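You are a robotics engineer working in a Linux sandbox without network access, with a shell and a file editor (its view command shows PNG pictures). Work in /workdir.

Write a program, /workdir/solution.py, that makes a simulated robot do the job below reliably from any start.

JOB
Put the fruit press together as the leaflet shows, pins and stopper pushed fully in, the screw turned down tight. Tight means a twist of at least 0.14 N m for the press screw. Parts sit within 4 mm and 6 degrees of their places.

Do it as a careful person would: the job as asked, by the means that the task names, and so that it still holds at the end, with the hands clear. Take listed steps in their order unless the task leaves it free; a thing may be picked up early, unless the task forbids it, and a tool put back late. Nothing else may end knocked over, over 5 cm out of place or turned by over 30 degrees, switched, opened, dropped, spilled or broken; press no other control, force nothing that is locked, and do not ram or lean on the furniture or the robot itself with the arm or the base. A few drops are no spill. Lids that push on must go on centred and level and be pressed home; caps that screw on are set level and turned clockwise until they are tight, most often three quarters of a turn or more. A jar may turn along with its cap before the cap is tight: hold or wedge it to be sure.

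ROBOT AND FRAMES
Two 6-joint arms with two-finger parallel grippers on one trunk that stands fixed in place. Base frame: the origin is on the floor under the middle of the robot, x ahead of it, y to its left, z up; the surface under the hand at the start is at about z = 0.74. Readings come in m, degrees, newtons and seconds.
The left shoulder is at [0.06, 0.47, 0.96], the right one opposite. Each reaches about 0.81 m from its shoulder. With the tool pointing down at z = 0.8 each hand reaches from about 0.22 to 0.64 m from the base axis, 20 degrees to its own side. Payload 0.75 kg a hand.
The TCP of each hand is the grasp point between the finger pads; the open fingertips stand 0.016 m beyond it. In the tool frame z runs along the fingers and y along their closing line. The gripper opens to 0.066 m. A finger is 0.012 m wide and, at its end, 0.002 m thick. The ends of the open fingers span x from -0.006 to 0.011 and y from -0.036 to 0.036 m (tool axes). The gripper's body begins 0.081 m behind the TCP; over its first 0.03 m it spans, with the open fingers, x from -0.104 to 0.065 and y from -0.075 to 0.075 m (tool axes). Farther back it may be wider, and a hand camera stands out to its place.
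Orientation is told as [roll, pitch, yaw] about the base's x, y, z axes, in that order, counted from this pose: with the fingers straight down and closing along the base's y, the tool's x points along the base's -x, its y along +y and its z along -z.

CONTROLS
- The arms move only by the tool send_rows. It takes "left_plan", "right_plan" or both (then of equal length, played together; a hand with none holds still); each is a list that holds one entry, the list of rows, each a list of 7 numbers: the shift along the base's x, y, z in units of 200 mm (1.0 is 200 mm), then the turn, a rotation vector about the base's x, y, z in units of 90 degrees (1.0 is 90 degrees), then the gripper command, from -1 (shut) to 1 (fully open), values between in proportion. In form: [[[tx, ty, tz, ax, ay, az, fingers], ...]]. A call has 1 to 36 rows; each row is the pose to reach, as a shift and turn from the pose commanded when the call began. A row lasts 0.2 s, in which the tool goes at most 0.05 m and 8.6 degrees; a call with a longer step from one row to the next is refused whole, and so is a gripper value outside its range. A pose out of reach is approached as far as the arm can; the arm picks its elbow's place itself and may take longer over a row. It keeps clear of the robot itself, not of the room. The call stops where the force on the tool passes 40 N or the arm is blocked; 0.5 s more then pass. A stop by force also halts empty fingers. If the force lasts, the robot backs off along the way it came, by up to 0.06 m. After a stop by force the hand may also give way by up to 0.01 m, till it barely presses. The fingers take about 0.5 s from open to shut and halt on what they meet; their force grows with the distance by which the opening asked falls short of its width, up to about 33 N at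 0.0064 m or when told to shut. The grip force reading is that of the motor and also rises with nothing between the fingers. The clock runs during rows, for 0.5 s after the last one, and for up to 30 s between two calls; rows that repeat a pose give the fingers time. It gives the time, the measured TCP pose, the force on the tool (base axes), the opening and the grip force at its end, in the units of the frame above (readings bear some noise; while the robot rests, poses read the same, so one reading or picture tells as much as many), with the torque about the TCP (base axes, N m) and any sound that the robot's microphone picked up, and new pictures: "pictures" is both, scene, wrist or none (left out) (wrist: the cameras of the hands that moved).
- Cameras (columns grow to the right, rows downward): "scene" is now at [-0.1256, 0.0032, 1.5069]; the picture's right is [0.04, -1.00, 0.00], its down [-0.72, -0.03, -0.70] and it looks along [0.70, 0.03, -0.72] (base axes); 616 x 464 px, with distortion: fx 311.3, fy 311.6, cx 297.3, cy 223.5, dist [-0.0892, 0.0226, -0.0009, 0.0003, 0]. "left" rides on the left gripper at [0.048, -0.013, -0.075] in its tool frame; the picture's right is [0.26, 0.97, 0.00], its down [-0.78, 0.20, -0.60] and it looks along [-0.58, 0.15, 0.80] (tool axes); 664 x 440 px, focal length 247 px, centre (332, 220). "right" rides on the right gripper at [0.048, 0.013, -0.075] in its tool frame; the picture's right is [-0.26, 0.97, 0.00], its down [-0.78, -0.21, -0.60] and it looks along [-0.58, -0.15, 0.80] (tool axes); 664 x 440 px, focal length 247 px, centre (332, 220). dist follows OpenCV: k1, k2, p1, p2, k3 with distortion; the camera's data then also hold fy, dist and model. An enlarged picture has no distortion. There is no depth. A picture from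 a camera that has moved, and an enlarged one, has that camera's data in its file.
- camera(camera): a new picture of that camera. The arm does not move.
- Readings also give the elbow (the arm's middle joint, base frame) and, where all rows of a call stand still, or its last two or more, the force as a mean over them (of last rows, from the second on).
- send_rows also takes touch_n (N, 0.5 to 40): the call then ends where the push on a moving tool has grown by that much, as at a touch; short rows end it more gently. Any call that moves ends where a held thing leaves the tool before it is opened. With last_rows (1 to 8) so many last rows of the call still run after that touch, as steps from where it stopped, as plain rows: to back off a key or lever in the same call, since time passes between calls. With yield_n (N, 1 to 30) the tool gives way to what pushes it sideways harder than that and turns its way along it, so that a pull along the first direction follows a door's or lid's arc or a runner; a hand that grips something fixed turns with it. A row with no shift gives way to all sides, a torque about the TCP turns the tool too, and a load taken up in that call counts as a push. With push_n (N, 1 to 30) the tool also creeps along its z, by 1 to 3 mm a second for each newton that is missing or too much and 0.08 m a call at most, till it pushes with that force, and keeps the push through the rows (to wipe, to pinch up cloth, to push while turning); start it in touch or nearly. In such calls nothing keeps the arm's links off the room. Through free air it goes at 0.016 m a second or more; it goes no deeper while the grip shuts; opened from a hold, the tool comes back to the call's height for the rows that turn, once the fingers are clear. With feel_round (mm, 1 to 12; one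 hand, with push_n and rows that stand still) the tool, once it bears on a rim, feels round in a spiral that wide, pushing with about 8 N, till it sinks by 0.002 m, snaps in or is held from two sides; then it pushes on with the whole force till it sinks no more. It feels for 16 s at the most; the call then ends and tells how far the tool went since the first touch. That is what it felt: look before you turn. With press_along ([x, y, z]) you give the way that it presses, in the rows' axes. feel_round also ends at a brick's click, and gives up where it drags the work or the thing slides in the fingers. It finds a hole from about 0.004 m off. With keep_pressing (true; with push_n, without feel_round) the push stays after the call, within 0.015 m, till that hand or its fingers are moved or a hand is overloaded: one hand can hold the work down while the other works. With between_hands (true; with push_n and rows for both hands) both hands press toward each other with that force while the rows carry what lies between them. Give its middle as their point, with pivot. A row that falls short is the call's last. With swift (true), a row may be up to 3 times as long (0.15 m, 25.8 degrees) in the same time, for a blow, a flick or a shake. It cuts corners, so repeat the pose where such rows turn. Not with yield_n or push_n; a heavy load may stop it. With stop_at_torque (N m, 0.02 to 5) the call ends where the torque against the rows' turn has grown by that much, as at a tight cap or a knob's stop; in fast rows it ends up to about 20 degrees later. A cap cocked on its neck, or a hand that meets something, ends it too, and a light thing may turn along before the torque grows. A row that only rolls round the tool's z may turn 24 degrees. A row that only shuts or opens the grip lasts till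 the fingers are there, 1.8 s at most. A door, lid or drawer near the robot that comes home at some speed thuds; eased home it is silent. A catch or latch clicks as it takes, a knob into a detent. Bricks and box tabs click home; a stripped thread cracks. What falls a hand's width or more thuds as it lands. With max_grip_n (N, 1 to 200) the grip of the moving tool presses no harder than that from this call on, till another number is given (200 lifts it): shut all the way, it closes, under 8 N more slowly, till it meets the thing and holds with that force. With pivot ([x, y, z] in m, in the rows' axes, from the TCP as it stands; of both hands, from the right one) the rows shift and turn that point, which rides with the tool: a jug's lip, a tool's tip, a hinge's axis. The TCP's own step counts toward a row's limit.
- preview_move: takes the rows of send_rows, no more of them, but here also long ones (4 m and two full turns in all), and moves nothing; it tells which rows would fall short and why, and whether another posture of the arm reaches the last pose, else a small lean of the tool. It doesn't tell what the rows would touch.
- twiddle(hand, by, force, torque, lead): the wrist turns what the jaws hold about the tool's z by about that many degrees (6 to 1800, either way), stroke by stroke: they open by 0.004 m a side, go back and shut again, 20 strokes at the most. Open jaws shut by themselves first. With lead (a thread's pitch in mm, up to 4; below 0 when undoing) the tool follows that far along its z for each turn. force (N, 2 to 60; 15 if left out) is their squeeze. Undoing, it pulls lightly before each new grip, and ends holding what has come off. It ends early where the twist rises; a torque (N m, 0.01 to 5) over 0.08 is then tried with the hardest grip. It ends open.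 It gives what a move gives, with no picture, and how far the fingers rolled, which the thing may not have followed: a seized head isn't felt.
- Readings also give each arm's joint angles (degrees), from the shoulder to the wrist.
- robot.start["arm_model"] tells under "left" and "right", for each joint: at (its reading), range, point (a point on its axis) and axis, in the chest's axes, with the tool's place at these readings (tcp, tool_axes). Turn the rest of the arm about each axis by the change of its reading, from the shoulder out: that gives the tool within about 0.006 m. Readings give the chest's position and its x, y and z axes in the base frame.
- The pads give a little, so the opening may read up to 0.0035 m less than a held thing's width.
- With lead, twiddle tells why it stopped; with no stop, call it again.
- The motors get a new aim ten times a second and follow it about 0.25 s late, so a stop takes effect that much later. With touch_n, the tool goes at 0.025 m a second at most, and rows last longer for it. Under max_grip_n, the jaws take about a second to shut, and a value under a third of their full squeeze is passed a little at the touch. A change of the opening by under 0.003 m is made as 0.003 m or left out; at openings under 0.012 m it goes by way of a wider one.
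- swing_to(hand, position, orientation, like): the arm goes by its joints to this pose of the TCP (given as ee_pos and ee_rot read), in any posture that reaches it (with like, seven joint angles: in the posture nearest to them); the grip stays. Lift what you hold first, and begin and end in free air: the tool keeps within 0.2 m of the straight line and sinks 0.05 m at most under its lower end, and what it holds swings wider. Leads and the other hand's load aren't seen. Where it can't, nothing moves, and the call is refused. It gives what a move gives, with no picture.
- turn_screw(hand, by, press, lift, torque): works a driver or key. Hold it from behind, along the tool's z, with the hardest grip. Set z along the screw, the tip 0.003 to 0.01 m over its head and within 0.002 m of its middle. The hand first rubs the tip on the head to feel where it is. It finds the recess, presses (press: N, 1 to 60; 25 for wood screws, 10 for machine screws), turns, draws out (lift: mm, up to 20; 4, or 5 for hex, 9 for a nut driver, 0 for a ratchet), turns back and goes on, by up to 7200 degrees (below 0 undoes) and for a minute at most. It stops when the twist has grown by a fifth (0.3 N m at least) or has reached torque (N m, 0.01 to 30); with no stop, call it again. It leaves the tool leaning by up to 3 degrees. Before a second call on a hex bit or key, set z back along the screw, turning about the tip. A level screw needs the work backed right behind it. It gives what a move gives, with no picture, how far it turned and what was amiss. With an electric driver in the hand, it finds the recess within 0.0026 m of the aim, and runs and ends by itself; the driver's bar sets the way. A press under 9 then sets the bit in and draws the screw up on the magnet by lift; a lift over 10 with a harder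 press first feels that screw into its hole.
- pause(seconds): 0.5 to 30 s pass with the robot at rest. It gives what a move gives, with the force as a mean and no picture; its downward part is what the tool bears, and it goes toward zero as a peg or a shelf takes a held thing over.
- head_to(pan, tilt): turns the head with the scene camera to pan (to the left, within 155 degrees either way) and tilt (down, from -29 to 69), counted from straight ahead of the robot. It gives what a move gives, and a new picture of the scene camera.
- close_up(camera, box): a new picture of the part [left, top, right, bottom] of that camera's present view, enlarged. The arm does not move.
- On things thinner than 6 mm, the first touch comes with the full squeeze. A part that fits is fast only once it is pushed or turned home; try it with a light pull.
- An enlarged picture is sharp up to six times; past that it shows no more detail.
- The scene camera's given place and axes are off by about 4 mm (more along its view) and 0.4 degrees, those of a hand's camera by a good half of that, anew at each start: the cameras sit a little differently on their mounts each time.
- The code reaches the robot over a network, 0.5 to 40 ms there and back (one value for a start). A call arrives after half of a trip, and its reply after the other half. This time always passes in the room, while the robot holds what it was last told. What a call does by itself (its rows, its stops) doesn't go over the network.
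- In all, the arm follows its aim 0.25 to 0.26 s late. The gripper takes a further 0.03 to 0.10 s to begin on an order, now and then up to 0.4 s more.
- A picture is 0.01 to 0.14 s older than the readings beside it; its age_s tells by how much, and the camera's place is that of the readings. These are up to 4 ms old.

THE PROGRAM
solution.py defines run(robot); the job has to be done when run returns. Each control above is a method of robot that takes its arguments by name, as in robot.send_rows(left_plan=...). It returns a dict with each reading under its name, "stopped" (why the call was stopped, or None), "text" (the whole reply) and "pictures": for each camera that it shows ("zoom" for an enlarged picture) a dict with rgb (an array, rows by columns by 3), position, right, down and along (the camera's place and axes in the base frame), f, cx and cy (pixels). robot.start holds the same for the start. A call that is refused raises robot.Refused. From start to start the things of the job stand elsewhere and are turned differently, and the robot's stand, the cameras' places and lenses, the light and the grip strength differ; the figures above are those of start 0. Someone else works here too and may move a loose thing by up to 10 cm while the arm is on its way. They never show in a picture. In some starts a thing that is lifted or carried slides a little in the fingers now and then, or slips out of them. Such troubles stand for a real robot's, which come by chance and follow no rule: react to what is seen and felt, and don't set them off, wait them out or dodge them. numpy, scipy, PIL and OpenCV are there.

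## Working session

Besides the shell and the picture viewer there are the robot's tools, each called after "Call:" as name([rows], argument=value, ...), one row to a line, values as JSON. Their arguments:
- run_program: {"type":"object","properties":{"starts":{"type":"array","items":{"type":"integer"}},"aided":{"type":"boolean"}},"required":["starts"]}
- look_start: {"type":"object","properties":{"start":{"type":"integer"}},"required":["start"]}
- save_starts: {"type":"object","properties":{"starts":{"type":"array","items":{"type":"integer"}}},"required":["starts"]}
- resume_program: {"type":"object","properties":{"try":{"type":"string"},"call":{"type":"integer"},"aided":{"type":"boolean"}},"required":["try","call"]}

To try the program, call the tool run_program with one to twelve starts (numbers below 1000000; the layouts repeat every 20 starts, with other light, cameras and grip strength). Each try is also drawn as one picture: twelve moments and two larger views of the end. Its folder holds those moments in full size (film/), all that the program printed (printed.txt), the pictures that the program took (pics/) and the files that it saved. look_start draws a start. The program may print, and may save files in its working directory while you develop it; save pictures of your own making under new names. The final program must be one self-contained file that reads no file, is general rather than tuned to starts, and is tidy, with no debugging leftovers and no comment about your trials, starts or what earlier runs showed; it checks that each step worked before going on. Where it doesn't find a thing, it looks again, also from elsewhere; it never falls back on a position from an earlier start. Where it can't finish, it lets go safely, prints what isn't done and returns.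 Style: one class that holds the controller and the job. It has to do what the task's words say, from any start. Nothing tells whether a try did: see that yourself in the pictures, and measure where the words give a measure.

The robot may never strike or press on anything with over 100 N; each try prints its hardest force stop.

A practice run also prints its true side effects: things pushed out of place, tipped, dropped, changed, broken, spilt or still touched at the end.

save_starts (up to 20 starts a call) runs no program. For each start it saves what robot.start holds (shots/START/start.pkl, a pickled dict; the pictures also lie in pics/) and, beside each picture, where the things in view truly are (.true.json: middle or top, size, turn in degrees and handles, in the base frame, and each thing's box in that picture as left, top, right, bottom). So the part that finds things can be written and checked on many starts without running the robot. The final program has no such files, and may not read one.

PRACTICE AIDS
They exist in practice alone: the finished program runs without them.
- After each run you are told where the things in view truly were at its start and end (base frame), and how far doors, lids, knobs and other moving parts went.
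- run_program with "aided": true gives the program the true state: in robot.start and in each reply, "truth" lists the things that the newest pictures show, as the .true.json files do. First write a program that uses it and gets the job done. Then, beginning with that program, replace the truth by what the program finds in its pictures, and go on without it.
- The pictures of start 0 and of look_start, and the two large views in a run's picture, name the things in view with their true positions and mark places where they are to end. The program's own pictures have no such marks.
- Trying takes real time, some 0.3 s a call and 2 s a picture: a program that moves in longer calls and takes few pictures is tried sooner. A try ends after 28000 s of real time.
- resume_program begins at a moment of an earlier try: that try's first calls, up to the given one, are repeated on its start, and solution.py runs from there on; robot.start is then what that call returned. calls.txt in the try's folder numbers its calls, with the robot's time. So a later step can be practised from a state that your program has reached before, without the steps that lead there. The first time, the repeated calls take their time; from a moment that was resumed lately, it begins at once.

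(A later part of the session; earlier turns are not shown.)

```bash
cd /workdir; cat src/a_geometry.py
```

```text
"""Put the fruit press together with two soft arms.

Every thing is known by its shape. Its place, and the true place of each hand, is found by fitting
the edges of these shapes to the pictures. Poses are 4 x 4 matrices in the base frame, in metres.
"""
from collections import Counter
from contextlib import suppress
from itertools import chain, product
from types import SimpleNamespace as Record

import cv2
import numpy as np
from scipy.optimize import linear_sum_assignment
from scipy.spatial.transform import Rotation

MM = 0.001
TABLE = 0.74
UP = np.array([0.0, 0.0, 1.0])
STILL = np.zeros(3)
CELL = 0.003
BANDS = [np.array([0.52, y, TABLE]) for y in (-0.34, 0.03, 0.4)]


# ---------------------------------------------------------------- poses

def turn(axis, degrees):
    """The rotation matrix about the axis 'x', 'y' or 'z'."""
    c, s = np.cos(np.radians(degrees)), np.sin(np.radians(degrees))
    return np.array({'x': [[1, 0, 0], [0, c, -s], [0, s, c]],
                     'y': [[c, 0, s], [0, 1, 0], [-s, 0, c]],
                     'z': [[c, -s, 0], [s, c, 0], [0, 0, 1]]}[axis])


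def pose_of(position, axes):
    pose = np.eye(4)
    pose[:3, :3], pose[:3, 3] = axes, position
    return pose


def at(x=0, y=0, z=0, yaw=0, pitch=0, roll=0):
    """A pose given in millimetres and degrees."""
    return pose_of(np.array([x, y, z]) * MM, turn('z', yaw) @ turn('y', pitch) @ turn('x', roll))


def inverse(pose):
    return pose_of(-pose[:3, 3] @ pose[:3, :3], pose[:3, :3].T)


def carry(pose, points):
    """Points of a body in the frame in which its pose (or each of a stack of poses) is given."""
    return points @ np.swapaxes(pose[..., :3, :3], -1, -2) + pose[..., None, :3, 3]


def shifted(pose, shift):
    return pose_of(pose[:3, 3] + shift, pose[:3, :3])


def twisted(pose, twist):
    """The pose shifted by twist[:3] and turned about its own origin by twist[3:], in base axes."""
    return pose_of(pose[:3, 3] + twist[:3], Rotation.from_rotvec(twist[3:]).as_matrix() @ pose[:3, :3])


def twist_between(start, end):
    rotation = Rotation.from_matrix(end[:3, :3] @ start[:3, :3].T).as_rotvec()
    return np.r_[end[:3, 3] - start[:3, 3], rotation]


def gap(start, end):
    """How far two poses are apart, in millimetres and degrees."""
    twist = twist_between(start, end)
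    return np.linalg.norm(twist[:3]) / MM, np.degrees(np.linalg.norm(twist[3:]))


def spread(shift, angle, axes=np.eye(3)):
    """The twists by which a pose is uncertain, as columns; given in millimetres and degrees."""
    sizes = np.r_[np.broadcast_to(shift, 3) * MM, np.radians(np.broadcast_to(angle, 3))]
    return (np.kron(np.eye(2), axes) * sizes)[:, sizes > 0]


def unit(vector):
    return np.asarray(vector) / np.linalg.norm(vector)


def bearing(vector):
    return np.degrees(np.arctan2(vector[1], vector[0]))


def wrapped(degrees, period=360):
    return (degrees + period / 2) % period - period / 2


# ---------------------------------------------------------------- arms

SIDE = {'left': 1, 'right': -1}
OTHER = {'left': 'right', 'right': 'left'}
SHOULDER = {hand: np.array([0.06, 0.47 * side, 0.96]) for hand, side in SIDE.items()}
JOINT_SIGNS = {hand: np.array([-side, 1, 1, -side, 1, -side]) for hand, side in SIDE.items()}
UPPER_ARM, FOREARM, WRIST = np.array([0.0595, 0, 0.3]), 0.3, 0.1997
FINGERS_DOWN = np.diag([-1.0, 1.0, -1.0])
STIFFNESS = np.array([160, 170, 300, 42, 70, 14])
JOINT_RANGE = np.array([(-170, -100, 16, -171, 4, -172), (170, 67, 170, 171, 122, 172)])
OPEN = 0.066


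def tool_axes(heading, tilt, roll=0):
    """The tool, tilted from straight down toward a heading; at a roll of zero its camera is underneath."""
    return turn('z', heading) @ turn('y', -tilt) @ FINGERS_DOWN @ turn('z', roll)


def links(hand, joints):
    """The frames of the six links and of the tool, for joint angles in degrees."""
    upper = turn('z', joints[0]) @ turn('y', joints[1])
    fore = upper @ turn('y', joints[2] - 90)
    rolled = fore @ turn('x', joints[3])
    bent = rolled @ turn('y', joints[4])
    tool = bent @ turn('x', joints[5]) @ turn('y', 90)
    elbow = SHOULDER[hand] + upper @ UPPER_ARM
    wrist = elbow + FOREARM * fore[:, 0]
    return Record(tool=pose_of(wrist + WRIST * tool[:, 2], tool), upper=pose_of(SHOULDER[hand], upper),
                  fore=pose_of(elbow, fore), pivots=np.array([SHOULDER[hand]] * 2 + [elbow] + [wrist] * 3),
                  axes=np.array([UP, upper[:, 1], upper[:, 1], fore[:, 0], rolled[:, 1], tool[:, 2]]))


def jacobian(arm, point=None):
    """The twist of the tool, or of a point that rides on it, for a turn of one degree in each joint."""
    point = arm.tool[:3, 3] if point is None else point
    return np.radians(np.c_[np.cross(arm.axes, point - arm.pivots), arm.axes].T)


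def solve_arm(hand, pose):
    """The joint angles for a pose of the tool, the wrist always bent the same way; None if it is out of reach."""
    wrist = pose[:3, 3] - WRIST * pose[:3, 2] - SHOULDER[hand]
    upper, span = np.linalg.norm(UPPER_ARM), np.linalg.norm(wrist)
    if not 0.2 < span < upper + FOREARM - 0.001:
        return None
    crook = np.degrees(np.arctan2(UPPER_ARM[0], UPPER_ARM[2]))
    rise = np.arcsin(wrist[2] / span) + np.arccos((span ** 2 + upper ** 2 - FOREARM ** 2) / (2 * upper * span))
    bend = np.arccos((span ** 2 - upper ** 2 - FOREARM ** 2) / (2 * upper * FOREARM))
    waist, shoulder, elbow = bearing(wrist), 90 - crook - np.degrees(rise), np.degrees(bend) + crook
    rest = (turn('z', waist) @ turn('y', shoulder + elbow - 90)).T @ pose[:3, :3] @ turn('y', -90)
    roll, pitch, spin = np.degrees([np.arctan2(rest[1, 0], -rest[2, 0]), np.arccos(np.clip(rest[0, 0], -1, 1)),
                                    np.arctan2(rest[0, 1], rest[0, 2])])
    joints = np.array([waist, shoulder, elbow, roll, pitch, spin])
    return joints if (np.clip(joints, *JOINT_RANGE) == joints).all() else None


def joint_give(arm, force, point):
    """By how many degrees each joint gives way to a force at a point."""
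    return np.degrees(np.cross(arm.axes, point - arm.pivots) @ force / STIFFNESS)


def joint_play(arm, weight=0.0):
    """By how many degrees each joint sags under the arm and its load, and by how many friction holds it back."""
    tool = arm.tool[:3, :3] * 0.1
    levers = np.array([arm.pivots[2] - arm.pivots[1], arm.pivots[3] - arm.pivots[2], tool[:, 2], tool[:, 0]])
    softness = np.array([[0, 0, 0, 0], [3.57, 2.41, 1.9, -0.6], [0, 1.1, 1.2, -0.4],
                         [0, 0, 4.3, -1.2], [0, 0, 1.9, -1.3], [0, 0, 0, -1.3]])
    sag = (arm.axes * (softness @ np.cross(levers, -UP))).sum(axis=1) + joint_give(arm, -weight * UP, arm.tool[:3, 3])
    return sag, np.array([0.16, 0.53 + 0.5 * abs(sag[1]), 0.43, 0.18, 0.24, 0.16])


# ---------------------------------------------------------------- shapes, in millimetres

def lines(corners, closed=False):
    """Straight edges from corner to corner."""
    corners = np.array(corners, float) * MM
    features = []
    for a, b in zip(corners, np.roll(corners, -1, axis=0)[:None if closed else -1]):
        count = int(np.clip(np.linalg.norm(b - a) / 0.005, 3, 16))
        share = 0.05 + 0.9 * (np.arange(count)[:, None] + 0.5) / count
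        features.append(('edge', np.eye(4), (a + share * (b - a), np.tile((b - a) / count, (count, 1)))))
    return features


def ring(radius, z, half_angle=180):
    """A round edge about the z axis, or the part of it that lies about the x axis."""
    count = int(np.clip(radius * half_angle / 130, 16 if half_angle == 180 else 7, 80))
    step = np.radians(2 * half_angle / count)
    angle = (np.arange(count) + 0.5 - count / 2) * step
    radial = radius * MM * np.c_[np.cos(angle), np.sin(angle), 0 * angle]
    return [('edge', np.eye(4), (radial + z * MM * UP, step * np.cross(UP, radial)))]


def frame(half_x, half_y, z):
    return lines([(-half_x, -half_y, z), (half_x, -half_y, z), (half_x, half_y, z), (-half_x, half_y, z)], True)


def barrel(radius, low, high):
    """The outline of a round body about the z axis."""
    return [('barrel', np.eye(4), np.array([radius, low, high]) * MM)]


def tube(radius, low, high, bore=-1000):
    """Round matter about the z axis."""
    return [('solid', at(z=(low + high) / 2), np.r_[np.array([radius, radius, (high - low) / 2, bore]) * MM, 1])]


def block(x, y, z):
    """Matter that fills three ranges."""
    ranges = np.array([x, y, z], float)
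    return [('solid', at(*ranges.mean(axis=1)), np.r_[np.ptp(ranges, axis=1) / 2 * MM, -1, 0])]


def box(half_x, half_y, low, high):
    posts = [lines([(x, y, low), (x, y, high)])[0] for x in (-half_x, half_x) for y in (-half_y, half_y)]
    return block((-half_x, half_x), (-half_y, half_y), (low, high)) + frame(half_x, half_y, high) + posts


def rod(radius, low, high):
    return tube(radius, low, high) + barrel(radius, low, high)


def placed(pose, features):
    return [(kind, pose @ own, data) for kind, own, data in features]


def shape(colour, features):
    """Gather features into arrays: edges, outlines, solids, points on the solids and points within them."""
    edges = [(carry(pose, data[0]), data[1] @ pose[:3, :3].T) for kind, pose, data in features if kind == 'edge']
    solids = [(pose, data) for kind, pose, data in features if kind == 'solid']
    skin, core = [], []
    for pose, (x, y, z, bore, is_round) in solids:
        ticks = [np.linspace(-half, half, int(half / 0.007) + 2) for half in (x, y, z)]
        if is_round:
            angle = np.linspace(0, 2 * np.pi, int(x / 0.002) + 6, endpoint=False)
            skin.append(carry(pose, np.array([(x * np.cos(a), x * np.sin(a), h) for a in angle for h in ticks[2]])))
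        else:
            grid = np.stack(np.meshgrid(*ticks), axis=-1).reshape(-1, 3)
            skin.append(carry(pose, grid[(abs(abs(grid) - (x, y, z)) < 1e-9).sum(axis=1) >= 2]))
        reach = (x + bore) / 2 / x if bore > 0 else 0.6
        star = np.array([(1, 0, 0.6), (-1, 0, 0.6), (0, 1, -0.6), (0, -1, -0.6)]) * (reach * x, reach * y, z)
        core.append(carry(pose, star))
    return Record(colour=colour, barrels=[(pose, data) for kind, pose, data in features if kind == 'barrel'],
                  points=np.concatenate([edge[0] for edge in edges] + [np.zeros((0, 3))]),
                  steps=np.concatenate([edge[1] for edge in edges] + [np.zeros((0, 3))]),
                  frames=np.array([pose for pose, _ in solids]), sizes=np.array([size for _, size in solids]),
                  skin=np.concatenate(skin), core=np.concatenate(core))


PLATFORM, SLOT_FLOOR, SOCKET_TOP, SOCKET_FLOOR = 36.1, 24.1, 74, 24
STAVE_RADIUS, STAVE_SHOULDER, STAVE_TOP = 60.8, 87.8, 115
CAP_TOP, BAR_HEIGHT, FINGERTIP = 179, 98, np.array([3.6, 0, 15.3])
LEAD, CRANK, TIGHTENING_FORCE = 0.008, 0.04, 10
SPOUT = at(-152.9, 0, 32.2, pitch=90)
PIN_HOLES = [at(-12.5, y, 60.4, pitch=90) for y in (-98, 98)]
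POCKETS = [at(x, y, 4) for x in (-30, 30) for y in (96, 32, -32, -96)]
HOLDERS = {f'stave {k}': ('rack', pocket) for k, pocket in enumerate(POCKETS)}
HOLDERS |= {'yoke': ('stand', at(z=4)), 'screw': ('block', at(z=4))}
HOLDERS |= {name: ('cradle', at(-20.6, y, 21, pitch=90)) for name, y in (('pin 0', 42), ('pin 1', 0), ('stopper', -42))}
STEPS = ('wide hoop', 'narrow hoop', 'plunger', 'cap', 'yoke', 'pin 0', 'pin 1', 'screw')
PARTS = (*(f'stave {k}' for k in range(8)), *STEPS, 'stopper')
ATTEMPTS = 12


def base_shape():
    parts = tube(126.7, 0, 44.1, 120.6) + ring(126.7, 44.1) + ring(120.6, 44.1) + tube(121, 0, 22)
    parts += tube(76.9, 22, PLATFORM, 68.5) + tube(53.2, 22, PLATFORM) + ring(76.9, PLATFORM)
    slot = lines([(x, y, PLATFORM) for x, y in ((65.4, -20.15), (53.25, -20.15), (53.25, 20.15), (65.4, 20.15))])
    for k in range(8):
        parts += placed(at(yaw=22.5 + 45 * k), slot + ring(68.5, PLATFORM, 15))
    for y, hole in zip((-98, 98), PIN_HOLES):
        parts += placed(at(y=y), box(12.5, 14.9, 30, SOCKET_TOP) + frame(7.7, 10.8, SOCKET_TOP))
        parts += placed(hole, ring(4.6, 0))
    parts += placed(SPOUT, rod(10.4, 0, 24) + ring(10.4, 0) + ring(7.6, 0))
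    foot = lines([(130, -11.6, 5.2), (146.1, -11.6, 5.2), (146.1, 11.6, 5.2), (130, 11.6, 5.2)])
    for k in range(4):
        parts += placed(at(yaw=45 + 90 * k), foot + block((126, 146), (-11.6, 11.6), (0, 5.2)))
    return shape('red', parts)


def stave_shape():
    """A stave stands on its origin; x is the way that its round face looks."""
    parts = []
    for radius, low, high in ((67.6, 0, STAVE_SHOULDER), (62.5, STAVE_SHOULDER, STAVE_TOP)):
        side = np.sqrt(radius ** 2 - 19.4 ** 2)
        outline = [(side, -19.4), (54, -19.4), (54, 19.4), (side, 19.4)]
        parts += block((54, side), (-19.4, 19.4), (low, high)) + block((side, radius - 0.7), (-10, 10), (low, high))
        for x, y in outline:
            parts += lines([(x, y, low), (x, y, high)])
        parts += ring(radius, high, 16)
        if low == 0:
            parts += lines([(x, y, 0) for x, y in outline]) + ring(radius, 0, 16)
        else:
            parts += lines([(x, y, high) for x, y in outline])
    return shape('warm', placed(at(-STAVE_RADIUS), parts))


def hoop_shape(colour, outer, inner, height):
    rims = ring(outer, height) + ring(inner, height) + ring(outer, 0) + ring(inner, 0)
    return shape(colour, tube(outer, 0, height, inner) + barrel(outer, 0, height) + rims)


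def yoke_shape():
    """The yoke stands on its origin, its legs on the x axis."""
    half = placed(at(98), box(9.7, 6.95, 0, 182)[:1] + frame(9.7, 6.95, 0))
    half += block((18, 80), (-6.95, 6.95), (200.6, 222.2))
    half += placed(at(87.5, 0, 201.4, pitch=45), block((-17, 17), (-6.95, 6.95), (-11, 11)))
    for y in (-6.95, 6.95):
        half += lines([(107.7, y, 0), (107.7, y, 202.1), (82.2, y, 222.2), (19, y, 222.2)])
        half += lines([(88.3, y, 0), (88.3, y, 180.7), (72.2, y, 200.6), (19, y, 200.6)])
    nut = rod(18, 198.7, 224.6) + ring(18, 198.7) + ring(18, 224.6) + ring(10, 224.6)
    return shape('red', half + placed(at(yaw=180), half) + nut)


def screw_shape():
    """The screw stands on its tip, its bar along the y axis."""
    hub = rod(15, 86, 107) + ring(15, 86) + ring(15, 107) + ring(12, 110)
    arm = placed(at(z=98, roll=90), rod(5.9, 15, 50) + tube(8.3, 50, 63) + barrel(8.6, 54.5, 57.5))
    return shape('any', hub + rod(7.6, 0, 86) + arm + placed(at(yaw=180), arm))


def pin_shape(shank):
    """A pin or the stopper: its origin is the end of its head, z the way that it is pushed."""
    head = rod(9, 2, 23) + ring(7, 0) + ring(9, 2) + ring(9, 23)
    return shape('warm', head + rod(shank, 23, 47))


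def cradle_shape():
    parts = box(27.2, 64.6, 0, 5.2)
    for y in (42, 0, -42):
        parts += block((-25, 12), (y - 5, y + 5), (5, 12))
    return shape('warm', parts)


def finger_shape(side):
    """A finger in the tool frame of a shut gripper."""
    def edge(*corners):
        return lines([(x, side * y, z) for x, y, z in corners])

    parts = edge((8, -0.1, 15.2), (-0.9, -0.1, 15.3), (-24.1, 6.3, -49.3))
    parts += edge((8.9, 2.8, 14.7), (16.1, 17.5, -20.5))
    for x, y, z in (((-3, 9), (0, 4), (8, 15.5)), ((-7, 11), (1, 8), (-3, 8)), ((-12, 14), (2, 14), (-17, -3)),
                    ((-18, 18), (3, 22), (-34, -17)), ((-25, 28), (5, 38), (-81, -34))):
        parts += block(x, sorted(side * value for value in y), z)
    form = shape('any', parts)
    blade = [(x, side * y, 15.5 - back) for back in (0, 3, 6, 10, 14, 19, 25, 32, 40, 48, 56)
             for x in np.linspace(-1.5 - 0.36 * back, 9 + 0.2 * back, 3 + back // 18)
             for y in np.linspace(0.05 * back, 2.8 + 0.42 * back, 2 + back // 24)]
    form.skin = np.r_[np.array(blade) * MM, form.skin[form.skin[:, 2] < -0.04]]
    return form


def hand_shape(side):
    parts = block((-28, 28), (-75, 75), (-108, -81)) + block((-28, 28), (-32, 32), (-215, -108))
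    parts += block((-104, -58), (-23, 23), (-128, -81)) + block((-58, -28), (-20, 20), (-135, -105))
    parts += block((43, 66), sorted((-3 * side, -27 * side)), (-97, -73))
    return shape('any', parts)


SHAPES = {
    'base': base_shape(),
    'rack': shape('warm', box(47.8, 127.9, 0, 15.6)),
    'leaflet': shape('any', block((125, 300), (-110, 300), (0, 280))),
    'stand': shape('warm', box(121.7, 19.9, 0, 45.8)),
    'block': shape('warm', box(21.8, 21.8, 0, 46.1) + ring(8.5, 46.1)),
    'cradle': cradle_shape(),
    'stave': stave_shape(),
    'wide hoop': hoop_shape('any', 72.3, 69.6, 26),
    'narrow hoop': hoop_shape('any', 67.9, 64.9, 16),
    'plunger': shape('warm', rod(52.1, 1, 14.1) + ring(52.1, 14.1) + ring(50.1, 16.1) + ring(52.1, 1)
                     + rod(15, 14.1, 133) + ring(15, 133) + ring(13, 135)),
    'cap': shape('warm', rod(19.6, 0, 20) + ring(19.6, 20) + ring(19.6, 0) + ring(16.2, 0)),
    'yoke': yoke_shape(),
    'screw': screw_shape(),
    'pin': pin_shape(3.85),
    'stopper': pin_shape(5.9),
    'upper arm': shape('any', block((-25, 70), (-30, 30), (0, 330))),
    'forearm': shape('any', block((-20, 320), (-32, 32), (-28, 28))),
}


def grasps(width, opening, place, headings, tilts, bother=0.0, reach=0, rolls=(0, 180)):
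    """Poses of the tool on a part; the place lies so far beyond the tool's point, toward the fingertips."""
    return [Record(pose=pose_of(np.array(place) * MM, tool_axes(heading, tilt, roll)) @ at(-reach / 3, 0, -reach),
                   width=width * MM, opening=opening * MM, bother=bother + 0.3 * (roll == 180))
            for heading in headings for tilt in tilts for roll in rolls]


SLANTS = range(10, 71, 10)
GRASPS = {
    'stave': grasps(8.5, 26, (-2.5, 0, 108), (90, -90), SLANTS) + grasps(8.5, 26, (-2.5, 0, 112), (90, -90), SLANTS, 0.5)
    + grasps(38.8, 52, (-4, 0, 104), (0,), range(40, 81, 10), 0.2)
    + grasps(38.8, 52, (-4, 0, 107), (0,), range(40, 81, 10), 0.5, 5)
    + grasps(38.8, 52, (-2.5, 0, 108.5), (0,), range(40, 71, 10), 1, 12)
    + grasps(38.8, 52, (-2.5, 0, 109), (0,), range(40, 71, 10), 1.5, 15),
    'wide hoop': grasps(2.7, 26, (71, 0, 22), (90, -90), SLANTS[:4], reach=10),
    'narrow hoop': grasps(3, 26, (66.4, 0, 12.5), (90, -90), SLANTS[:4], reach=10),
    'plunger': grasps(30, 56, (0, 0, 124), (0,), SLANTS),
    'cap': grasps(39.2, 60, (0, 0, 13), (0,), SLANTS, reach=7),
    'yoke': grasps(25.9, 52, (0, 0, 211.6), range(45, 136, 10), (90,), rolls=(90, -90)),
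    'screw': grasps(30, 54, (0, 0, 97), (80, 90, 100), range(50, 91, 10))
    + grasps(15.2, 36, (0, 0, 64), range(-40, 41, 10), range(65, 91, 5), 0.5, 5),
    'pin': grasps(18, 38, (0, 0, 11), (0,), range(150, 59, -10), reach=7)
    + grasps(18, 38, (0, 0, 11), (0,), range(150, 59, -10), 0.5, 11),
}
GRASPS['stopper'] = GRASPS['pin']
RESCUES = {
    'stave': sum((grasps(38.8, 56, (x, 0, 76), (heading,), range(40, 141, 10), 2, reach)
                  for heading, x in ((0, -1.4), (180, -2.4)) for reach in (9, 12)), [])
    + grasps(13.6, 32, (0, 0, 72), (90, -90), range(40, 141, 10), 2, 0),
    'plunger': grasps(30, 54, (0, 0, 105), (0,), range(40, 141, 10), 2, 6),
    'cap': grasps(39.2, 60, (0, 0, 8), (0,), range(80, 171, 10), 2, 9),
    'screw': grasps(15.2, 36, (0, 0, 64), range(-60, 61, 15), range(70, 131, 10), 2, 9),
    'pin': grasps(18, 38, (0, 0, 11), (0,), (170, 50, 40), 2, 11),
}
RESCUES['stopper'] = RESCUES['pin']
TURNS = {kind: range(0, 360, 15) for kind in GRASPS} | {'stave': (0,), 'yoke': (0, 180), 'screw': (0, 180)}
WEIGHTS = {'stave': 0.3, 'wide hoop': 1.2, 'narrow hoop': 0.7, 'plunger': 1.0, 'yoke': 2.6, 'screw': 1.2}


LOOSENESS = {'pin': (1.2, (3, 3, 0)), 'stopper': (1.2, (3, 3, 0)),
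             'stave': ((0.8, 0.6, 0.5), (0.8, 3, 1)), 'yoke': ((0.8, 0.8, 0.7), (1, 0.3, 0.3)),
             'screw': ((1, 1, 1.5), (1, 1, 8)), 'plunger': ((1.3, 1.3, 0.5), (0.4, 0.4, 0))}


def rested(kind, pose):
    """A part turned as in this pose, with its middle over the origin and its lowest point level with it."""
    skin = carry(pose, SHAPES[kind].skin)
    return shifted(pose, -np.r_[skin[:, :2].mean(axis=0), skin[:, 2].min()])


def stances(kind, pitches, spins=(0,)):
    """Poses of a part that is tipped by these angles toward every side."""
    return [rested(kind, at(yaw=yaw, pitch=pitch) @ at(yaw=spin)) for pitch, spin in product(pitches, spins)
            for yaw in (range(0, 360, 15) if pitch % 180 else (0,))]


def twins(kind, pose):
    """The poses in which a part fills nearly the same room, turned over about its middle."""
    skin = SHAPES[kind].skin
    middle = pose_of((skin.min(axis=0) + skin.max(axis=0)) / 2, np.eye(3))
    flips = {'stave': ((0, 0), (0, 180), (180, 0), (180, 180)), 'cap': ((0, 0), (0, 180))}.get(kind, ((0, 0),))
    return [pose @ middle @ at(yaw=yaw, pitch=pitch) @ inverse(middle) for yaw, pitch in flips]


def postures(kind, pose):
    """The poses that a part may take without leaving what it stands in."""
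    if kind == 'screw':
        return [pose @ at(yaw=yaw) for yaw in range(0, 180, 15)]
    return [pose @ at(pitch=lean) for lean in ((0, 8, -8) if kind == 'stave' else (0,))]


FACING = [at(yaw=yaw) for yaw in range(-40, 41, 10)]
STEADY = {'stave': stances('stave', (90,), (0, 180)), 'plunger': stances('plunger', (0, 107)),
          'cap': stances('cap', (0, 180, 90)), 'yoke': stances('yoke', (87,), (90, -90)),
          'screw': stances('screw', (94,), (0, 180)), 'pin': stances('pin', (90,)), 'stopper': stances('stopper', (90,)),
          'wide hoop': stances('wide hoop', (0,)), 'narrow hoop': stances('narrow hoop', (0,))}
PROPPED = {'stave': stances('stave', (10, 40, 70, 110, 140, 170), (0, 180)) + stances('stave', (65, 90, 115), (90, -90)),
           'plunger': stances('plunger', (20, 45, 70, 90, 125)), 'cap': stances('cap', (30, 60, 120, 150)),
           'yoke': stances('yoke', (15, 40, 65, 110), (90, 60, 120)),
           'screw': stances('screw', (20, 45, 70, 94, 120), (0, 45, 90, 135)),
           'pin': stances('pin', (0, 45, 70, 110, 135)), 'stopper': stances('stopper', (0, 45, 70, 110, 135)),
           'wide hoop': stances('wide hoop', (15, 35, 60, 90)), 'narrow hoop': stances('narrow hoop', (15, 35, 60, 90))}


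def seat(pose, depth, least, play, axis=-UP, lead=0, most=None, turns=None, snug=''):
    """A place for a part, and how it goes in along the axis, in millimetres.

    Depths count from the mouth, where the part begins to have so little play: that of the place, and the least and
    most for letting go. Before the mouth it may have to be led in over some way. The fingers may brush things of
    the snug kind.
    """
    most = min(depth, least + 12) if most is None else most
    return Record(pose=pose, axis=axis, depth=depth * MM, least=least * MM, most=most * MM, play=play * MM,
                  lead=lead * MM, turns=turns, snug=snug)


def kind_of(name):
    return name.rstrip(' 0123456789')


def distances(points, frames, sizes):
    """The distance of each point from each solid, below zero within it."""
    local = abs(np.einsum('nmi,mij->nmj', points[:, None] - frames[:, :3, 3], frames[:, :3, :3], optimize=True))
    over = local - sizes[:, :3]
    radius, is_round = np.hypot(local[..., 0], local[..., 1]), sizes[:, 4] > 0
    over[..., 0] = np.where(is_round, np.maximum(radius - sizes[:, 0], sizes[:, 3] - radius), over[..., 0])
    over[..., 1] = np.where(is_round, -1, over[..., 1])
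    return np.linalg.norm(np.maximum(over, 0), axis=2) + np.minimum(over.max(axis=2), 0)


def hidden(points, eye, frames, sizes):
    """Which points a solid hides from the eye."""
    rays = eye - points
    way = rays / np.linalg.norm(rays, axis=1)[:, None]
    centres = frames[:, :3, 3] - eye
    ray, solid = np.nonzero((centres ** 2).sum(axis=1) - (way @ centres.T) ** 2 < (sizes[:, :3] ** 2).sum(axis=1))
    start = np.einsum('ni,nij->nj', points[ray] - frames[solid, :3, 3], frames[solid, :3, :3])
    step = np.einsum('ni,nij->nj', rays[ray], frames[solid, :3, :3]) + 1e-12
    size = sizes[solid] - np.array([1, 1, 1, -1, 0]) * 0.3 * MM
    walls = np.array([(-size[:, :3] - start) / step, (size[:, :3] - start) / step])
    enter, leave = np.maximum(walls.min(axis=0).max(axis=1), 0), np.minimum(walls.max(axis=0).min(axis=1), 1)
    pace = (step[:, :2] ** 2).sum(axis=1)
    nearest = -(start[:, :2] * step[:, :2]).sum(axis=1) / pace
    miss = ((start[:, :2] + nearest[:, None] * step[:, :2]) ** 2).sum(axis=1)
    outer, inner = (np.sqrt(np.maximum(np.maximum(radius, 0) ** 2 - miss, 0) / pace) for radius in size[:, [0, 3]].T)
    enter = np.where(size[:, 4] > 0, np.maximum(enter, nearest - outer), enter)
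    leave = np.where(size[:, 4] > 0, np.minimum(leave, nearest + outer), leave)
    in_bore = (enter >= nearest - inner) & (leave <= nearest + inner)
    return np.isin(np.arange(len(points)), ray[(leave > enter) & ~in_bore])


# ---------------------------------------------------------------- pictures

def colour_masks(rgb):
    """Where a picture is red, and where it has the colour of wood or brass."""
    red, green, blue = np.log(cv2.blur(rgb, (3, 3)) + 6.0).transpose(2, 0, 1)
    return {'red': (red - green > 0.62) & (green - blue < 0.45), 'any': np.ones(red.shape, bool),
            'warm': (red - blue > 0.25) & (green - blue > 0.16) & (red - green < 0.3 + (green - blue))}


def edge_distances(rgb, gate):
    """For eight directions, the distance of each pixel from an edge of that direction within the gate."""
    smooth = cv2.GaussianBlur(16 * np.sqrt(rgb.astype(np.float32)), (0, 0), 1.0)
    across, down = (cv2.Sobel(smooth, -1, *order) for order in ((1, 0), (0, 1)))
    best = (across ** 2 + down ** 2).argmax(axis=2)[..., None]
    across, down = (np.take_along_axis(slope, best, 2)[..., 0] for slope in (across, down))
    edges = cv2.Canny((4 * across).astype(np.int16), (4 * down).astype(np.int16), 45, 80, L2gradient=True)
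    rows, columns = np.nonzero((edges > 0) & gate)
    direction = np.arctan2(down[rows, columns], across[rows, columns]) * 8 / np.pi
    maps = []
    for k in range(8):
        free = np.ones(edges.shape, np.uint8)
        chosen = abs(wrapped(direction - k, 8)) < 0.9
        free[rows[chosen], columns[chosen]] = 0
        maps.append(np.minimum(cv2.distanceTransform(free, cv2.DIST_L2, 3), 99))
    return np.array(maps)


def pixels(image, where):
    """The values of an image at the nearest pixels."""
    column, row = (np.clip(where[..., k] + 0.5, 0, image.shape[1 - k] - 1).astype(int) for k in (0, 1))
    return image[row, column]


def nearest_edges(image, gate, where, normals, radius):
    """How far along each normal the likeliest edge lies, and how strong it is."""
    offsets = np.arange(-radius - 1, radius + 1.01, 0.5)
    scan = where[:, None] + offsets[:, None] * normals[:, None]
    profile = 0
    for aside in (-1.5, 0, 1.5):
        line = (scan + aside * normals[:, None, ::-1] * (1, -1)).astype(np.float32)
        profile = profile + cv2.remap(image, line[..., 0], line[..., 1], cv2.INTER_LINEAR) / 3
    slope = np.linalg.norm(profile[:, 2:] - profile[:, :-2], axis=2)
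    before, middle, after = slope[:, :-2], slope[:, 1:-1], slope[:, 2:]
    peaks = (middle >= before) & (middle > after) & (middle > 2.5) & pixels(gate, scan[:, 2:-2])
    merit = peaks * np.sqrt(np.minimum(middle, 30)) * np.exp(-1.4 * (offsets[2:-2] / radius) ** 2)
    best = np.arange(len(where)), merit.argmax(axis=1)
    fine = 0.25 * (before - after)[best] / np.minimum((before - 2 * middle + after)[best], -1e-6)
    return offsets[2:-2][best[1]] + np.clip(fine, -0.3, 0.3), middle[best] * peaks[best]
```

```bash
cd /workdir; cat src/b_vision.py src/c_search.py
```

```text
class PressBuilder:
    """Sees the parts, moves the arms and builds the press."""

    def __init__(self, robot):
        self.robot = robot
        self.random = np.random.default_rng(1)
        self.pose, self.shape, self.parent = {}, {}, {}
        self.arms, self.done, self.tried = {}, {}, Counter()
        self.lost, self.strayed = set(), set()
        self.ready = self.tight = False
        for hand, side in SIDE.items():
            self.arms[hand] = Record(joints=None, read=None, width=OPEN, aim=None, grip=OPEN, holds=None, held_width=0.0,
                                     way_back=UP, error=np.zeros(30), doubt=np.eye(30), trim=np.zeros(6), adrift=False)
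            along, right = unit([-0.5767, 0.1528 * side, 0.8025]), unit([0.256 * side, 0.9667, 0])
            down = unit(np.cross(along, right))
            mount = pose_of([0.0476, -0.0128 * side, -0.0746], np.array([np.cross(down, along), down, along]).T)
            self.add(hand, hand_shape(side), np.eye(4))
            self.add(hand + ' camera', None, mount, hand)
            self.add(hand + ' grip', None, np.eye(4), hand)
            for finger in (1, -1):
                self.add(f'{hand} finger {finger}', finger_shape(finger), np.eye(4), hand)
            for link in ('upper arm', 'forearm'):
                self.add(f'{hand} {link}', SHAPES[link], np.eye(4))
        self.note(robot.start)

    # ------------------------------------------------------------ the model of the room

    def add(self, name, form, pose, parent=None):
        self.pose[name], self.parent[name] = pose, parent
        if form is not None:
            self.shape[name] = form

    def family(self, name):
        """A body and all that rides on it."""
        riders = [self.family(child) for child, parent in self.parent.items() if parent == name]
        return sum(riders, [name])

    def put(self, name, pose):
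        change = pose @ inverse(self.pose[name])
        for member in self.family(name)[1:]:
            self.pose[member] = change @ self.pose[member]
        self.pose[name] = pose

    def things(self):
        """The bodies that are not part of the robot."""
        return [name for name in self.shape if name.split()[0] not in SIDE]

    def others(self, name):
        """The things that do not belong to this one."""
        return [thing for thing in self.things() if thing not in self.family(name)]

    def visible(self, name):
        """Those of a body's family that have edges to see."""
        return [member for member in self.family(name) if member in self.shape and len(self.shape[member].points)]

    def solids(self, names):
        frames = [self.pose[name] @ self.shape[name].frames for name in names]
        sizes = [self.shape[name].sizes for name in names]
        return np.concatenate(frames + [np.zeros((0, 4, 4))]), np.concatenate(sizes + [np.zeros((0, 5))])

    def outline(self, name, eye):
        """Points on the edges of a body as seen from the eye, and the step along the edge at each."""
        form, pose = self.shape[name], self.pose[name]
        points, steps = [carry(pose, form.points)], [form.steps @ pose[:3, :3].T]
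        for own, (radius, low, high) in form.barrels:
            axes = pose @ own
            x, y, _ = carry(inverse(axes), eye[None])[0]
            count = int(np.clip((high - low) / 0.004, 2, 12))
            heights = low + (high - low) * (np.arange(count) + 0.5) / count
            for sign in (1, -1):
                angle = np.arctan2(y, x) + sign * np.arccos(min(1, radius / (np.hypot(x, y) + 1e-9)))
                points.append(carry(axes, np.outer(heights, UP) + radius * np.array([np.cos(angle), np.sin(angle), 0])))
                steps.append(np.tile(axes[:3, 2] * (high - low) / count, (count, 1)))
        return np.concatenate(points), np.concatenate(steps)

    # ------------------------------------------------------------ seeing

    def view_of(self, camera, picture):
        rgb = np.ascontiguousarray(picture['rgb'])
        view = Record(camera=camera, eye=camera + ' camera', f=picture['f'], rgb=rgb, maps={},
                      centre=np.array([picture['cx'], picture['cy']]), size=np.array(rgb.shape[1::-1]),
                      image=cv2.GaussianBlur(rgb.astype(np.float32), (0, 0), 0.7), colours=colour_masks(rgb))
        view.gates = {colour: cv2.dilate(mask.astype(np.uint8), np.ones((7, 7))) > 0
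                      for colour, mask in view.colours.items()}
        return view

    def look(self, camera, points=None, margin=0.012):
        """A picture from a camera, enlarged to the given points as far as that stays sharp."""
        if points is None:
            return self.view_of(camera, self.robot.camera(camera=camera)['pictures'][camera])
        lens = self.robot.start['pictures'][camera]
        size = np.array(lens['rgb'].shape[1::-1])
        local = carry(inverse(self.pose[camera + ' camera']), np.asarray(points))
        depth = np.maximum(local[:, 2:], 0.03)
        slopes = local[:, :2] / depth
        squares = (slopes ** 2).sum(axis=1)[:, None]
        bend = lens['dist'][:2] if lens.get('dist') is not None else (0, 0)
        where = lens['f'] * slopes * (1 + bend[0] * squares + bend[1] * squares ** 2) + (lens['cx'], lens['cy'])
        border = lens['f'] * margin / depth
        low, high = np.clip([(where - border).min(axis=0), (where + border).max(axis=0)], 0, size)
        half = size * np.clip(((high - low) / size).max(), 1 / 6, 0.99) / 2
        middle = np.clip((low + high) / 2, half, size - half)
        reply = self.robot.close_up(camera=camera, box=np.r_[middle - half, middle + half].tolist())
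        return self.view_of(camera, reply['pictures']['zoom'])

    def project(self, view, points):
        """Where points lie in a view, and how far ahead of the camera."""
        eye = self.pose[view.eye]
        local = (points - eye[:3, 3]) @ eye[:3, :3]
        return view.centre + view.f * local[..., :2] / np.maximum(local[..., 2:], 0.005), local[..., 2]

    def finger_mask(self, view):
        """The part of a hand camera's picture that its own fingers cover."""
        mask = np.zeros(view.size[::-1], np.uint8)
        blade = np.array([(8.5, -0.5, 16), (-1.5, -0.5, 16), (9.5, 3.5, 16), (-25, 6, -50), (22, 5, -43),
                          (21, 27, -43), (-25, 27, -50)])
        knuckle = np.array([(x, y, z) for x, z in ((21, -42), (27, -46), (30, -54), (-26, -52), (-26, -81))
                            for y in (5, 41)])
        for finger in (1, -1):
            for piece in (blade, knuckle):
                corners = carry(self.pose[f'{view.camera} finger {finger}'], piece * (1, finger, 1) * MM)
                hull = cv2.convexHull(self.project(view, corners)[0].astype(np.int32))
                cv2.fillConvexPoly(mask, hull, 1)
        return cv2.dilate(mask, np.ones((7, 7))) > 0

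    def samples(self, view, names):
        """The points on the edges of these bodies that a view should show, and how they move in it."""
        eye = self.pose[view.eye]
        outlines = [self.outline(name, eye[:3, 3]) for name in names]
        points, steps = (np.concatenate(column) for column in zip(*outlines))
        owner = np.repeat(np.arange(len(names)), [len(outline[0]) for outline in outlines])
        where, depth = self.project(view, points)
        along = self.project(view, points + steps)[0] - self.project(view, points - steps)[0]
        length = np.linalg.norm(along, axis=1) / 2
        keep = (depth > 0.015) & (length > 0.3) & ((where > 3) & (where < view.size - 4)).all(axis=1)
        if view.camera in SIDE and not names[0].startswith(view.camera):
            keep &= ~pixels(self.finger_mask(view), where)
        screens = [name for name in self.shape if name != 'leaflet' and not name.startswith(view.camera)]
        keep[keep] = ~hidden(points[keep], eye[:3, 3], *self.solids(screens))
        where, depth = where[keep], depth[keep]
        slopes = (where - view.centre) / view.f
        motion = (eye[:3, :2].T - slopes[..., None] * eye[:3, 2]) * (view.f / depth)[:, None, None]
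        return Record(view=view, names=names, points=points[keep], owner=owner[keep], where=where, motion=motion,
                      steps=along[keep] / 2, normals=along[keep, ::-1] * (0.5, -0.5) / length[keep, None],
                      weights=np.minimum(length[keep] / 4, 1),
                      colours=np.array([self.shape[name].colour for name in names])[owner[keep]])

    def sensitivity(self, seen, free):
        """How the samples move in their picture with each of the free twists."""
        columns = []
        for name, twists in free.items():
            family = self.family(name)
            sign = np.isin(seen.names, family)[seen.owner] - float(seen.view.eye in family)
            lever = (seen.points - self.pose[name][:3, 3])[:, None]
            moves = np.concatenate([seen.motion, np.cross(lever, seen.motion)], axis=2)
            columns.append(sign[:, None, None] * moves @ twists)
        return np.concatenate(columns, axis=2)

    def edge_gaps(self, view, colour, where, normals):
        """How far it is from these pixels to the next edge of like direction."""
        if colour not in view.maps:
            view.maps[colour] = edge_distances(view.rgb, view.gates[colour])
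        direction = np.round(np.arctan2(normals[..., 1], normals[..., 0]) * 8 / np.pi).astype(int) % 8
        spot = np.clip(where + 0.5, 0, view.size - 1).astype(int)
        return view.maps[colour][direction, spot[..., 1], spot[..., 0]]

    def nudge(self, free, amounts):
        for name, twists in free.items():
            self.put(name, twisted(self.pose[name], twists @ amounts[:twists.shape[1]]))
            amounts = amounts[twists.shape[1]:]

    def hunt(self, views, free, names):
        """The amounts of the free twists that bring most edges onto edges, searched at random from coarse to fine."""
        groups = []
        for view in views:
            seen = self.samples(view, names)
            moves = self.sensitivity(seen, free)
            useful = seen.weights * (abs(moves).max(axis=(1, 2)) > 0.05)
            chosen = self.random.random(len(useful)) < useful * 260 / max(useful.sum(), 260)
            for colour in set(seen.colours[chosen]):
                part = chosen & (seen.colours == colour)
                groups.append((view, colour, seen.where[part], seen.normals[part], moves[part].astype(np.float32)))
        size = sum(twists.shape[1] for twists in free.values())
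        if not groups:
            return np.zeros(size)
        across = np.concatenate([np.einsum('ni,nik->nk', group[3], group[4]) for group in groups])
        metric = across.T @ across / len(across)
        blur = np.clip(np.sqrt(np.trace(metric)) / 3, 1.5, 9)
        trials = self.random.normal(0, 1.3, (3000, size))
        trials[0] = 0
        for _ in range(6):
            score = -1.5 * (trials ** 2).sum(axis=1)
            for view, colour, where, normals, moves in groups:
                moved = where + (trials.astype(np.float32) @ moves.reshape(-1, size).T).reshape(len(trials), -1, 2)
                score += (1 / (1 + (self.edge_gaps(view, colour, moved, normals) / blur) ** 2)).sum(axis=1)
            best = trials[np.argsort(-score)[:40]]
            noise = np.linalg.cholesky(np.linalg.inv(2 * np.eye(size) + metric / (0.6 * blur) ** 2))
            trials = np.r_[best, np.repeat(best, 20, axis=0) + self.random.normal(size=(800, size)) @ noise.T]
            blur = max(0.6 * blur, 1.2)
        return best[0]

    def fit(self, views, free, names=None, hunt=True):
        """Move the free bodies, within their spreads, until the edges of the named ones lie on those in the views.

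        Returns for each named body how many of its edge points were in view and what share of them was met.
        """
        names = names or self.things()
        amounts = np.zeros(sum(twists.shape[1] for twists in free.values()))
        if hunt:
            amounts = self.hunt(views, free, names)
            self.nudge(free, amounts)
        for radius in (4, 3, 2, 2):
            rows, misses, weights, owners, shown = [], [], [], [], []
            for view in views:
                seen = self.samples(view, names)
                miss, strength = np.zeros((2, len(seen.where)))
                for colour in set(seen.colours):
                    part = seen.colours == colour
                    miss[part], strength[part] = nearest_edges(view.image, view.gates[colour], seen.where[part],
                                                               seen.normals[part], radius)
                rows.append(np.einsum('ni,nik->nk', seen.normals, self.sensitivity(seen, free)))
                misses.append(miss)
                weights.append(seen.weights * np.minimum(strength / 12, 1))
                owners.append(seen.owner)
                shown.append(seen.weights)
            rows, misses, weights, owners, shown = map(np.concatenate, (rows, misses, weights, owners, shown))
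            step = np.zeros_like(amounts)
            for scale in np.geomspace(radius / 2, radius / 5, 6):
                trust = weights / (1 + ((misses - rows @ step) / scale) ** 2)
                normal = rows.T @ (rows * trust[:, None]) + np.eye(len(step))
                step = np.linalg.solve(normal, rows.T @ (trust * misses) - amounts)
            self.nudge(free, step)
            amounts = amounts + step
        met = shown * (weights > 0) * (abs(misses - rows @ step) < 0.8)
        result = Record(amount={}, share={}, doubt={})
        for index, name in enumerate(names):
            result.amount[name] = shown[owners == index].sum()
            result.share[name] = met[owners == index].sum() / (result.amount[name] + 3)
        result.met, result.overall = met.sum(), met.sum() / (shown.sum() + 3)
        result.shown, result.evidence = shown.sum(), met.sum() - 0.4 * shown.sum()
        covariance = np.linalg.inv(normal)
        for name, twists in free.items():
            count = twists.shape[1]
            result.doubt[name] = twists @ covariance[:count, :count] @ twists.T
            covariance = covariance[count:, count:]
        return result


    def looseness(self, name):
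        """The twists by which a thing that nothing holds may be off its known pose."""
        sizes = (2.5, 3) if name in self.strayed else LOOSENESS.get(kind_of(name), (1.2, (1.5, 1.5, 0)))
        return spread(*sizes if kind_of(name) in GRASPS else ((1, 1, 0), (0, 0, 0.5)), self.pose[name][:3, :3])

    def review(self, views, name, guesses, enough=0.8):
        """Fit a thing from each of these poses, keep the best fit and return it."""
        found = []
        for pose in guesses:
            self.put(name, pose)
            result = self.fit(views, {name: self.looseness(name)}, self.visible(name))
            found.append((result.evidence - 2 * bool(found), result, self.pose[name]))
            if result.overall > enough and result.met > 40:
                break
        _, result, pose = max(found, key=lambda match: match[0])
        self.put(name, pose)
        return result

    def unexplained(self, view, name):
        """The view without the edges that belong to other things."""
        known = np.zeros(view.size[::-1], np.uint8)
        seen = self.samples(view, self.others(name))
        ends = np.stack([seen.where - 0.6 * seen.steps, seen.where + 0.6 * seen.steps], axis=1)
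        cv2.polylines(known, list(ends.round().astype(np.int32)), False, 1, 3)
        return Record(**vars(view) | {'maps': {}, 'gates': {colour: gate & (known == 0)
                                                            for colour, gate in view.gates.items()}})

    def relief(self, name, corner, size):
        """How high the other things rise over the table, in square cells that begin at a corner."""
        cells = np.stack(np.meshgrid(*[np.arange(0, side, CELL) for side in size], [0], indexing='ij'), axis=-1)
        heights = np.zeros(cells.shape[:2])
        for frame, sizes in zip(*self.solids(self.others(name))):
            inside = distances(cells.reshape(-1, 3) + [*corner, frame[2, 3]], frame[None], sizes[None]) < -MM
            top = frame[2, 3] + abs(frame[2, :3]) @ sizes[:3] - TABLE
            heights = np.maximum(heights, top * inside.reshape(heights.shape))
        return heights

    def search(self, name, view, middle, reach, stances, tries, highest=MM):
        """Look for a thing that rests in one of these stances on whatever lies within reach of the middle.

        Returns the best matches, each as its merit and its pose. The model is left as it was.
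        """
        known, family = self.pose[name], self.visible(name)
        self.put(name, at())
        view, border = self.unexplained(view, name), np.add(reach, (0.16, 0.16))
        heights = self.relief(name, middle[:2] - border, 2 * border)
        step = np.clip(3 * np.linalg.norm(self.pose[view.eye][:3, 3] - middle) / view.f, 0.003, 0.005)
        ticks = [np.arange(-half, half + 1e-6, step) for half in np.broadcast_to(reach, 2)]
        grid = np.stack(np.meshgrid(*ticks, [0]), axis=-1).reshape(-1, 3)
        leads = []
        for stance in stances:
            self.put(name, shifted(stance, middle))
            feet = self.random.permutation(self.bounds(name) - middle)[:50]
            under = np.clip((feet[:, :2] + grid[:, None, :2] + border) / CELL + 0.5, 0, np.subtract(heights.shape, 1))
            rise = np.maximum(heights[tuple(under.astype(int).T)].T - feet[:, 2], 0).max(axis=1)
            shifts = (grid + rise[:, None] * UP)[rise < highest]
            shifts = shifts[self.colour_share(view, family, shifts, 6) > 0.4]
            colour = self.colour_share(view, family, shifts, 40)
            shifts, colour = shifts[colour > 0.5], colour[colour > 0.5]
            if len(shifts):
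                score = colour + 2 * self.edge_share(view, family, shifts) - shifts[:, 2]
                leads += [(score[k], shifted(self.pose[name], shifts[k])) for k in np.argsort(-score)[:100]]
        leads.sort(key=lambda lead: -lead[0])
        tried, found = [], []
        for _, pose in leads:
            if len(tried) < tries and all(max(np.divide(gap(pose, other), (12, 25))) > 1 for other in tried):
                tried.append(pose)
                self.put(name, pose)
                doubt = spread((3, 3, 0), (0, 0, 6 * (len(stances) > 1))) if pose[2, 2] > 0.999 else spread(3, 7)
                result = self.fit([view], {name: doubt}, family)
                merit = result.overall * self.colour_share(view, family, np.zeros((1, 3)), 40)[0]
                found.append((merit * min(1, result.shown / 25), self.pose[name]))
        self.put(name, known)
        return sorted(found, key=lambda match: -match[0])

    def colour_share(self, view, names, shifts, count):
        """For each shift of these bodies, the share of their inner points that has the right colour in the view."""
        shares = []
        for colour in {self.shape[name].colour for name in names} - {'any'}:
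            core = np.concatenate([carry(self.pose[name], self.shape[name].core) for name in names
                                   if self.shape[name].colour == colour])
            core = core[np.unique(np.linspace(0, len(core) - 1, count).astype(int))]
            shares.append(pixels(view.colours[colour], self.project(view, core + shifts[:, None])[0]).mean(axis=1))
        return np.mean(shares, axis=0) if shares else np.ones(len(shifts))

    def edge_share(self, view, names, shifts):
        """For each shift of these bodies, about which share of their edges lies on edges of the view."""
        eye = self.pose[view.eye][:3, 3] - np.median(shifts, axis=0)
        shares = []
        for name in names:
            points, steps = self.outline(name, eye)
            chosen = self.random.permutation(np.flatnonzero(~hidden(points, eye, *self.solids(names))))
            chosen = chosen[:max(20, 90 // len(names))]
            where = self.project(view, points[chosen] + shifts[:, None])[0]
            along = self.project(view, points[chosen] + steps[chosen] + shifts[:, None])[0] - where
            gaps = self.edge_gaps(view, self.shape[name].colour, where, along[..., ::-1] * (1, -1))
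            inside = ((where > 0) & (where < view.size)).all(axis=2)
            shares.append(inside / (1 + (gaps / 2.5) ** 2))
        return np.concatenate(shares, axis=1).mean(axis=1)
```

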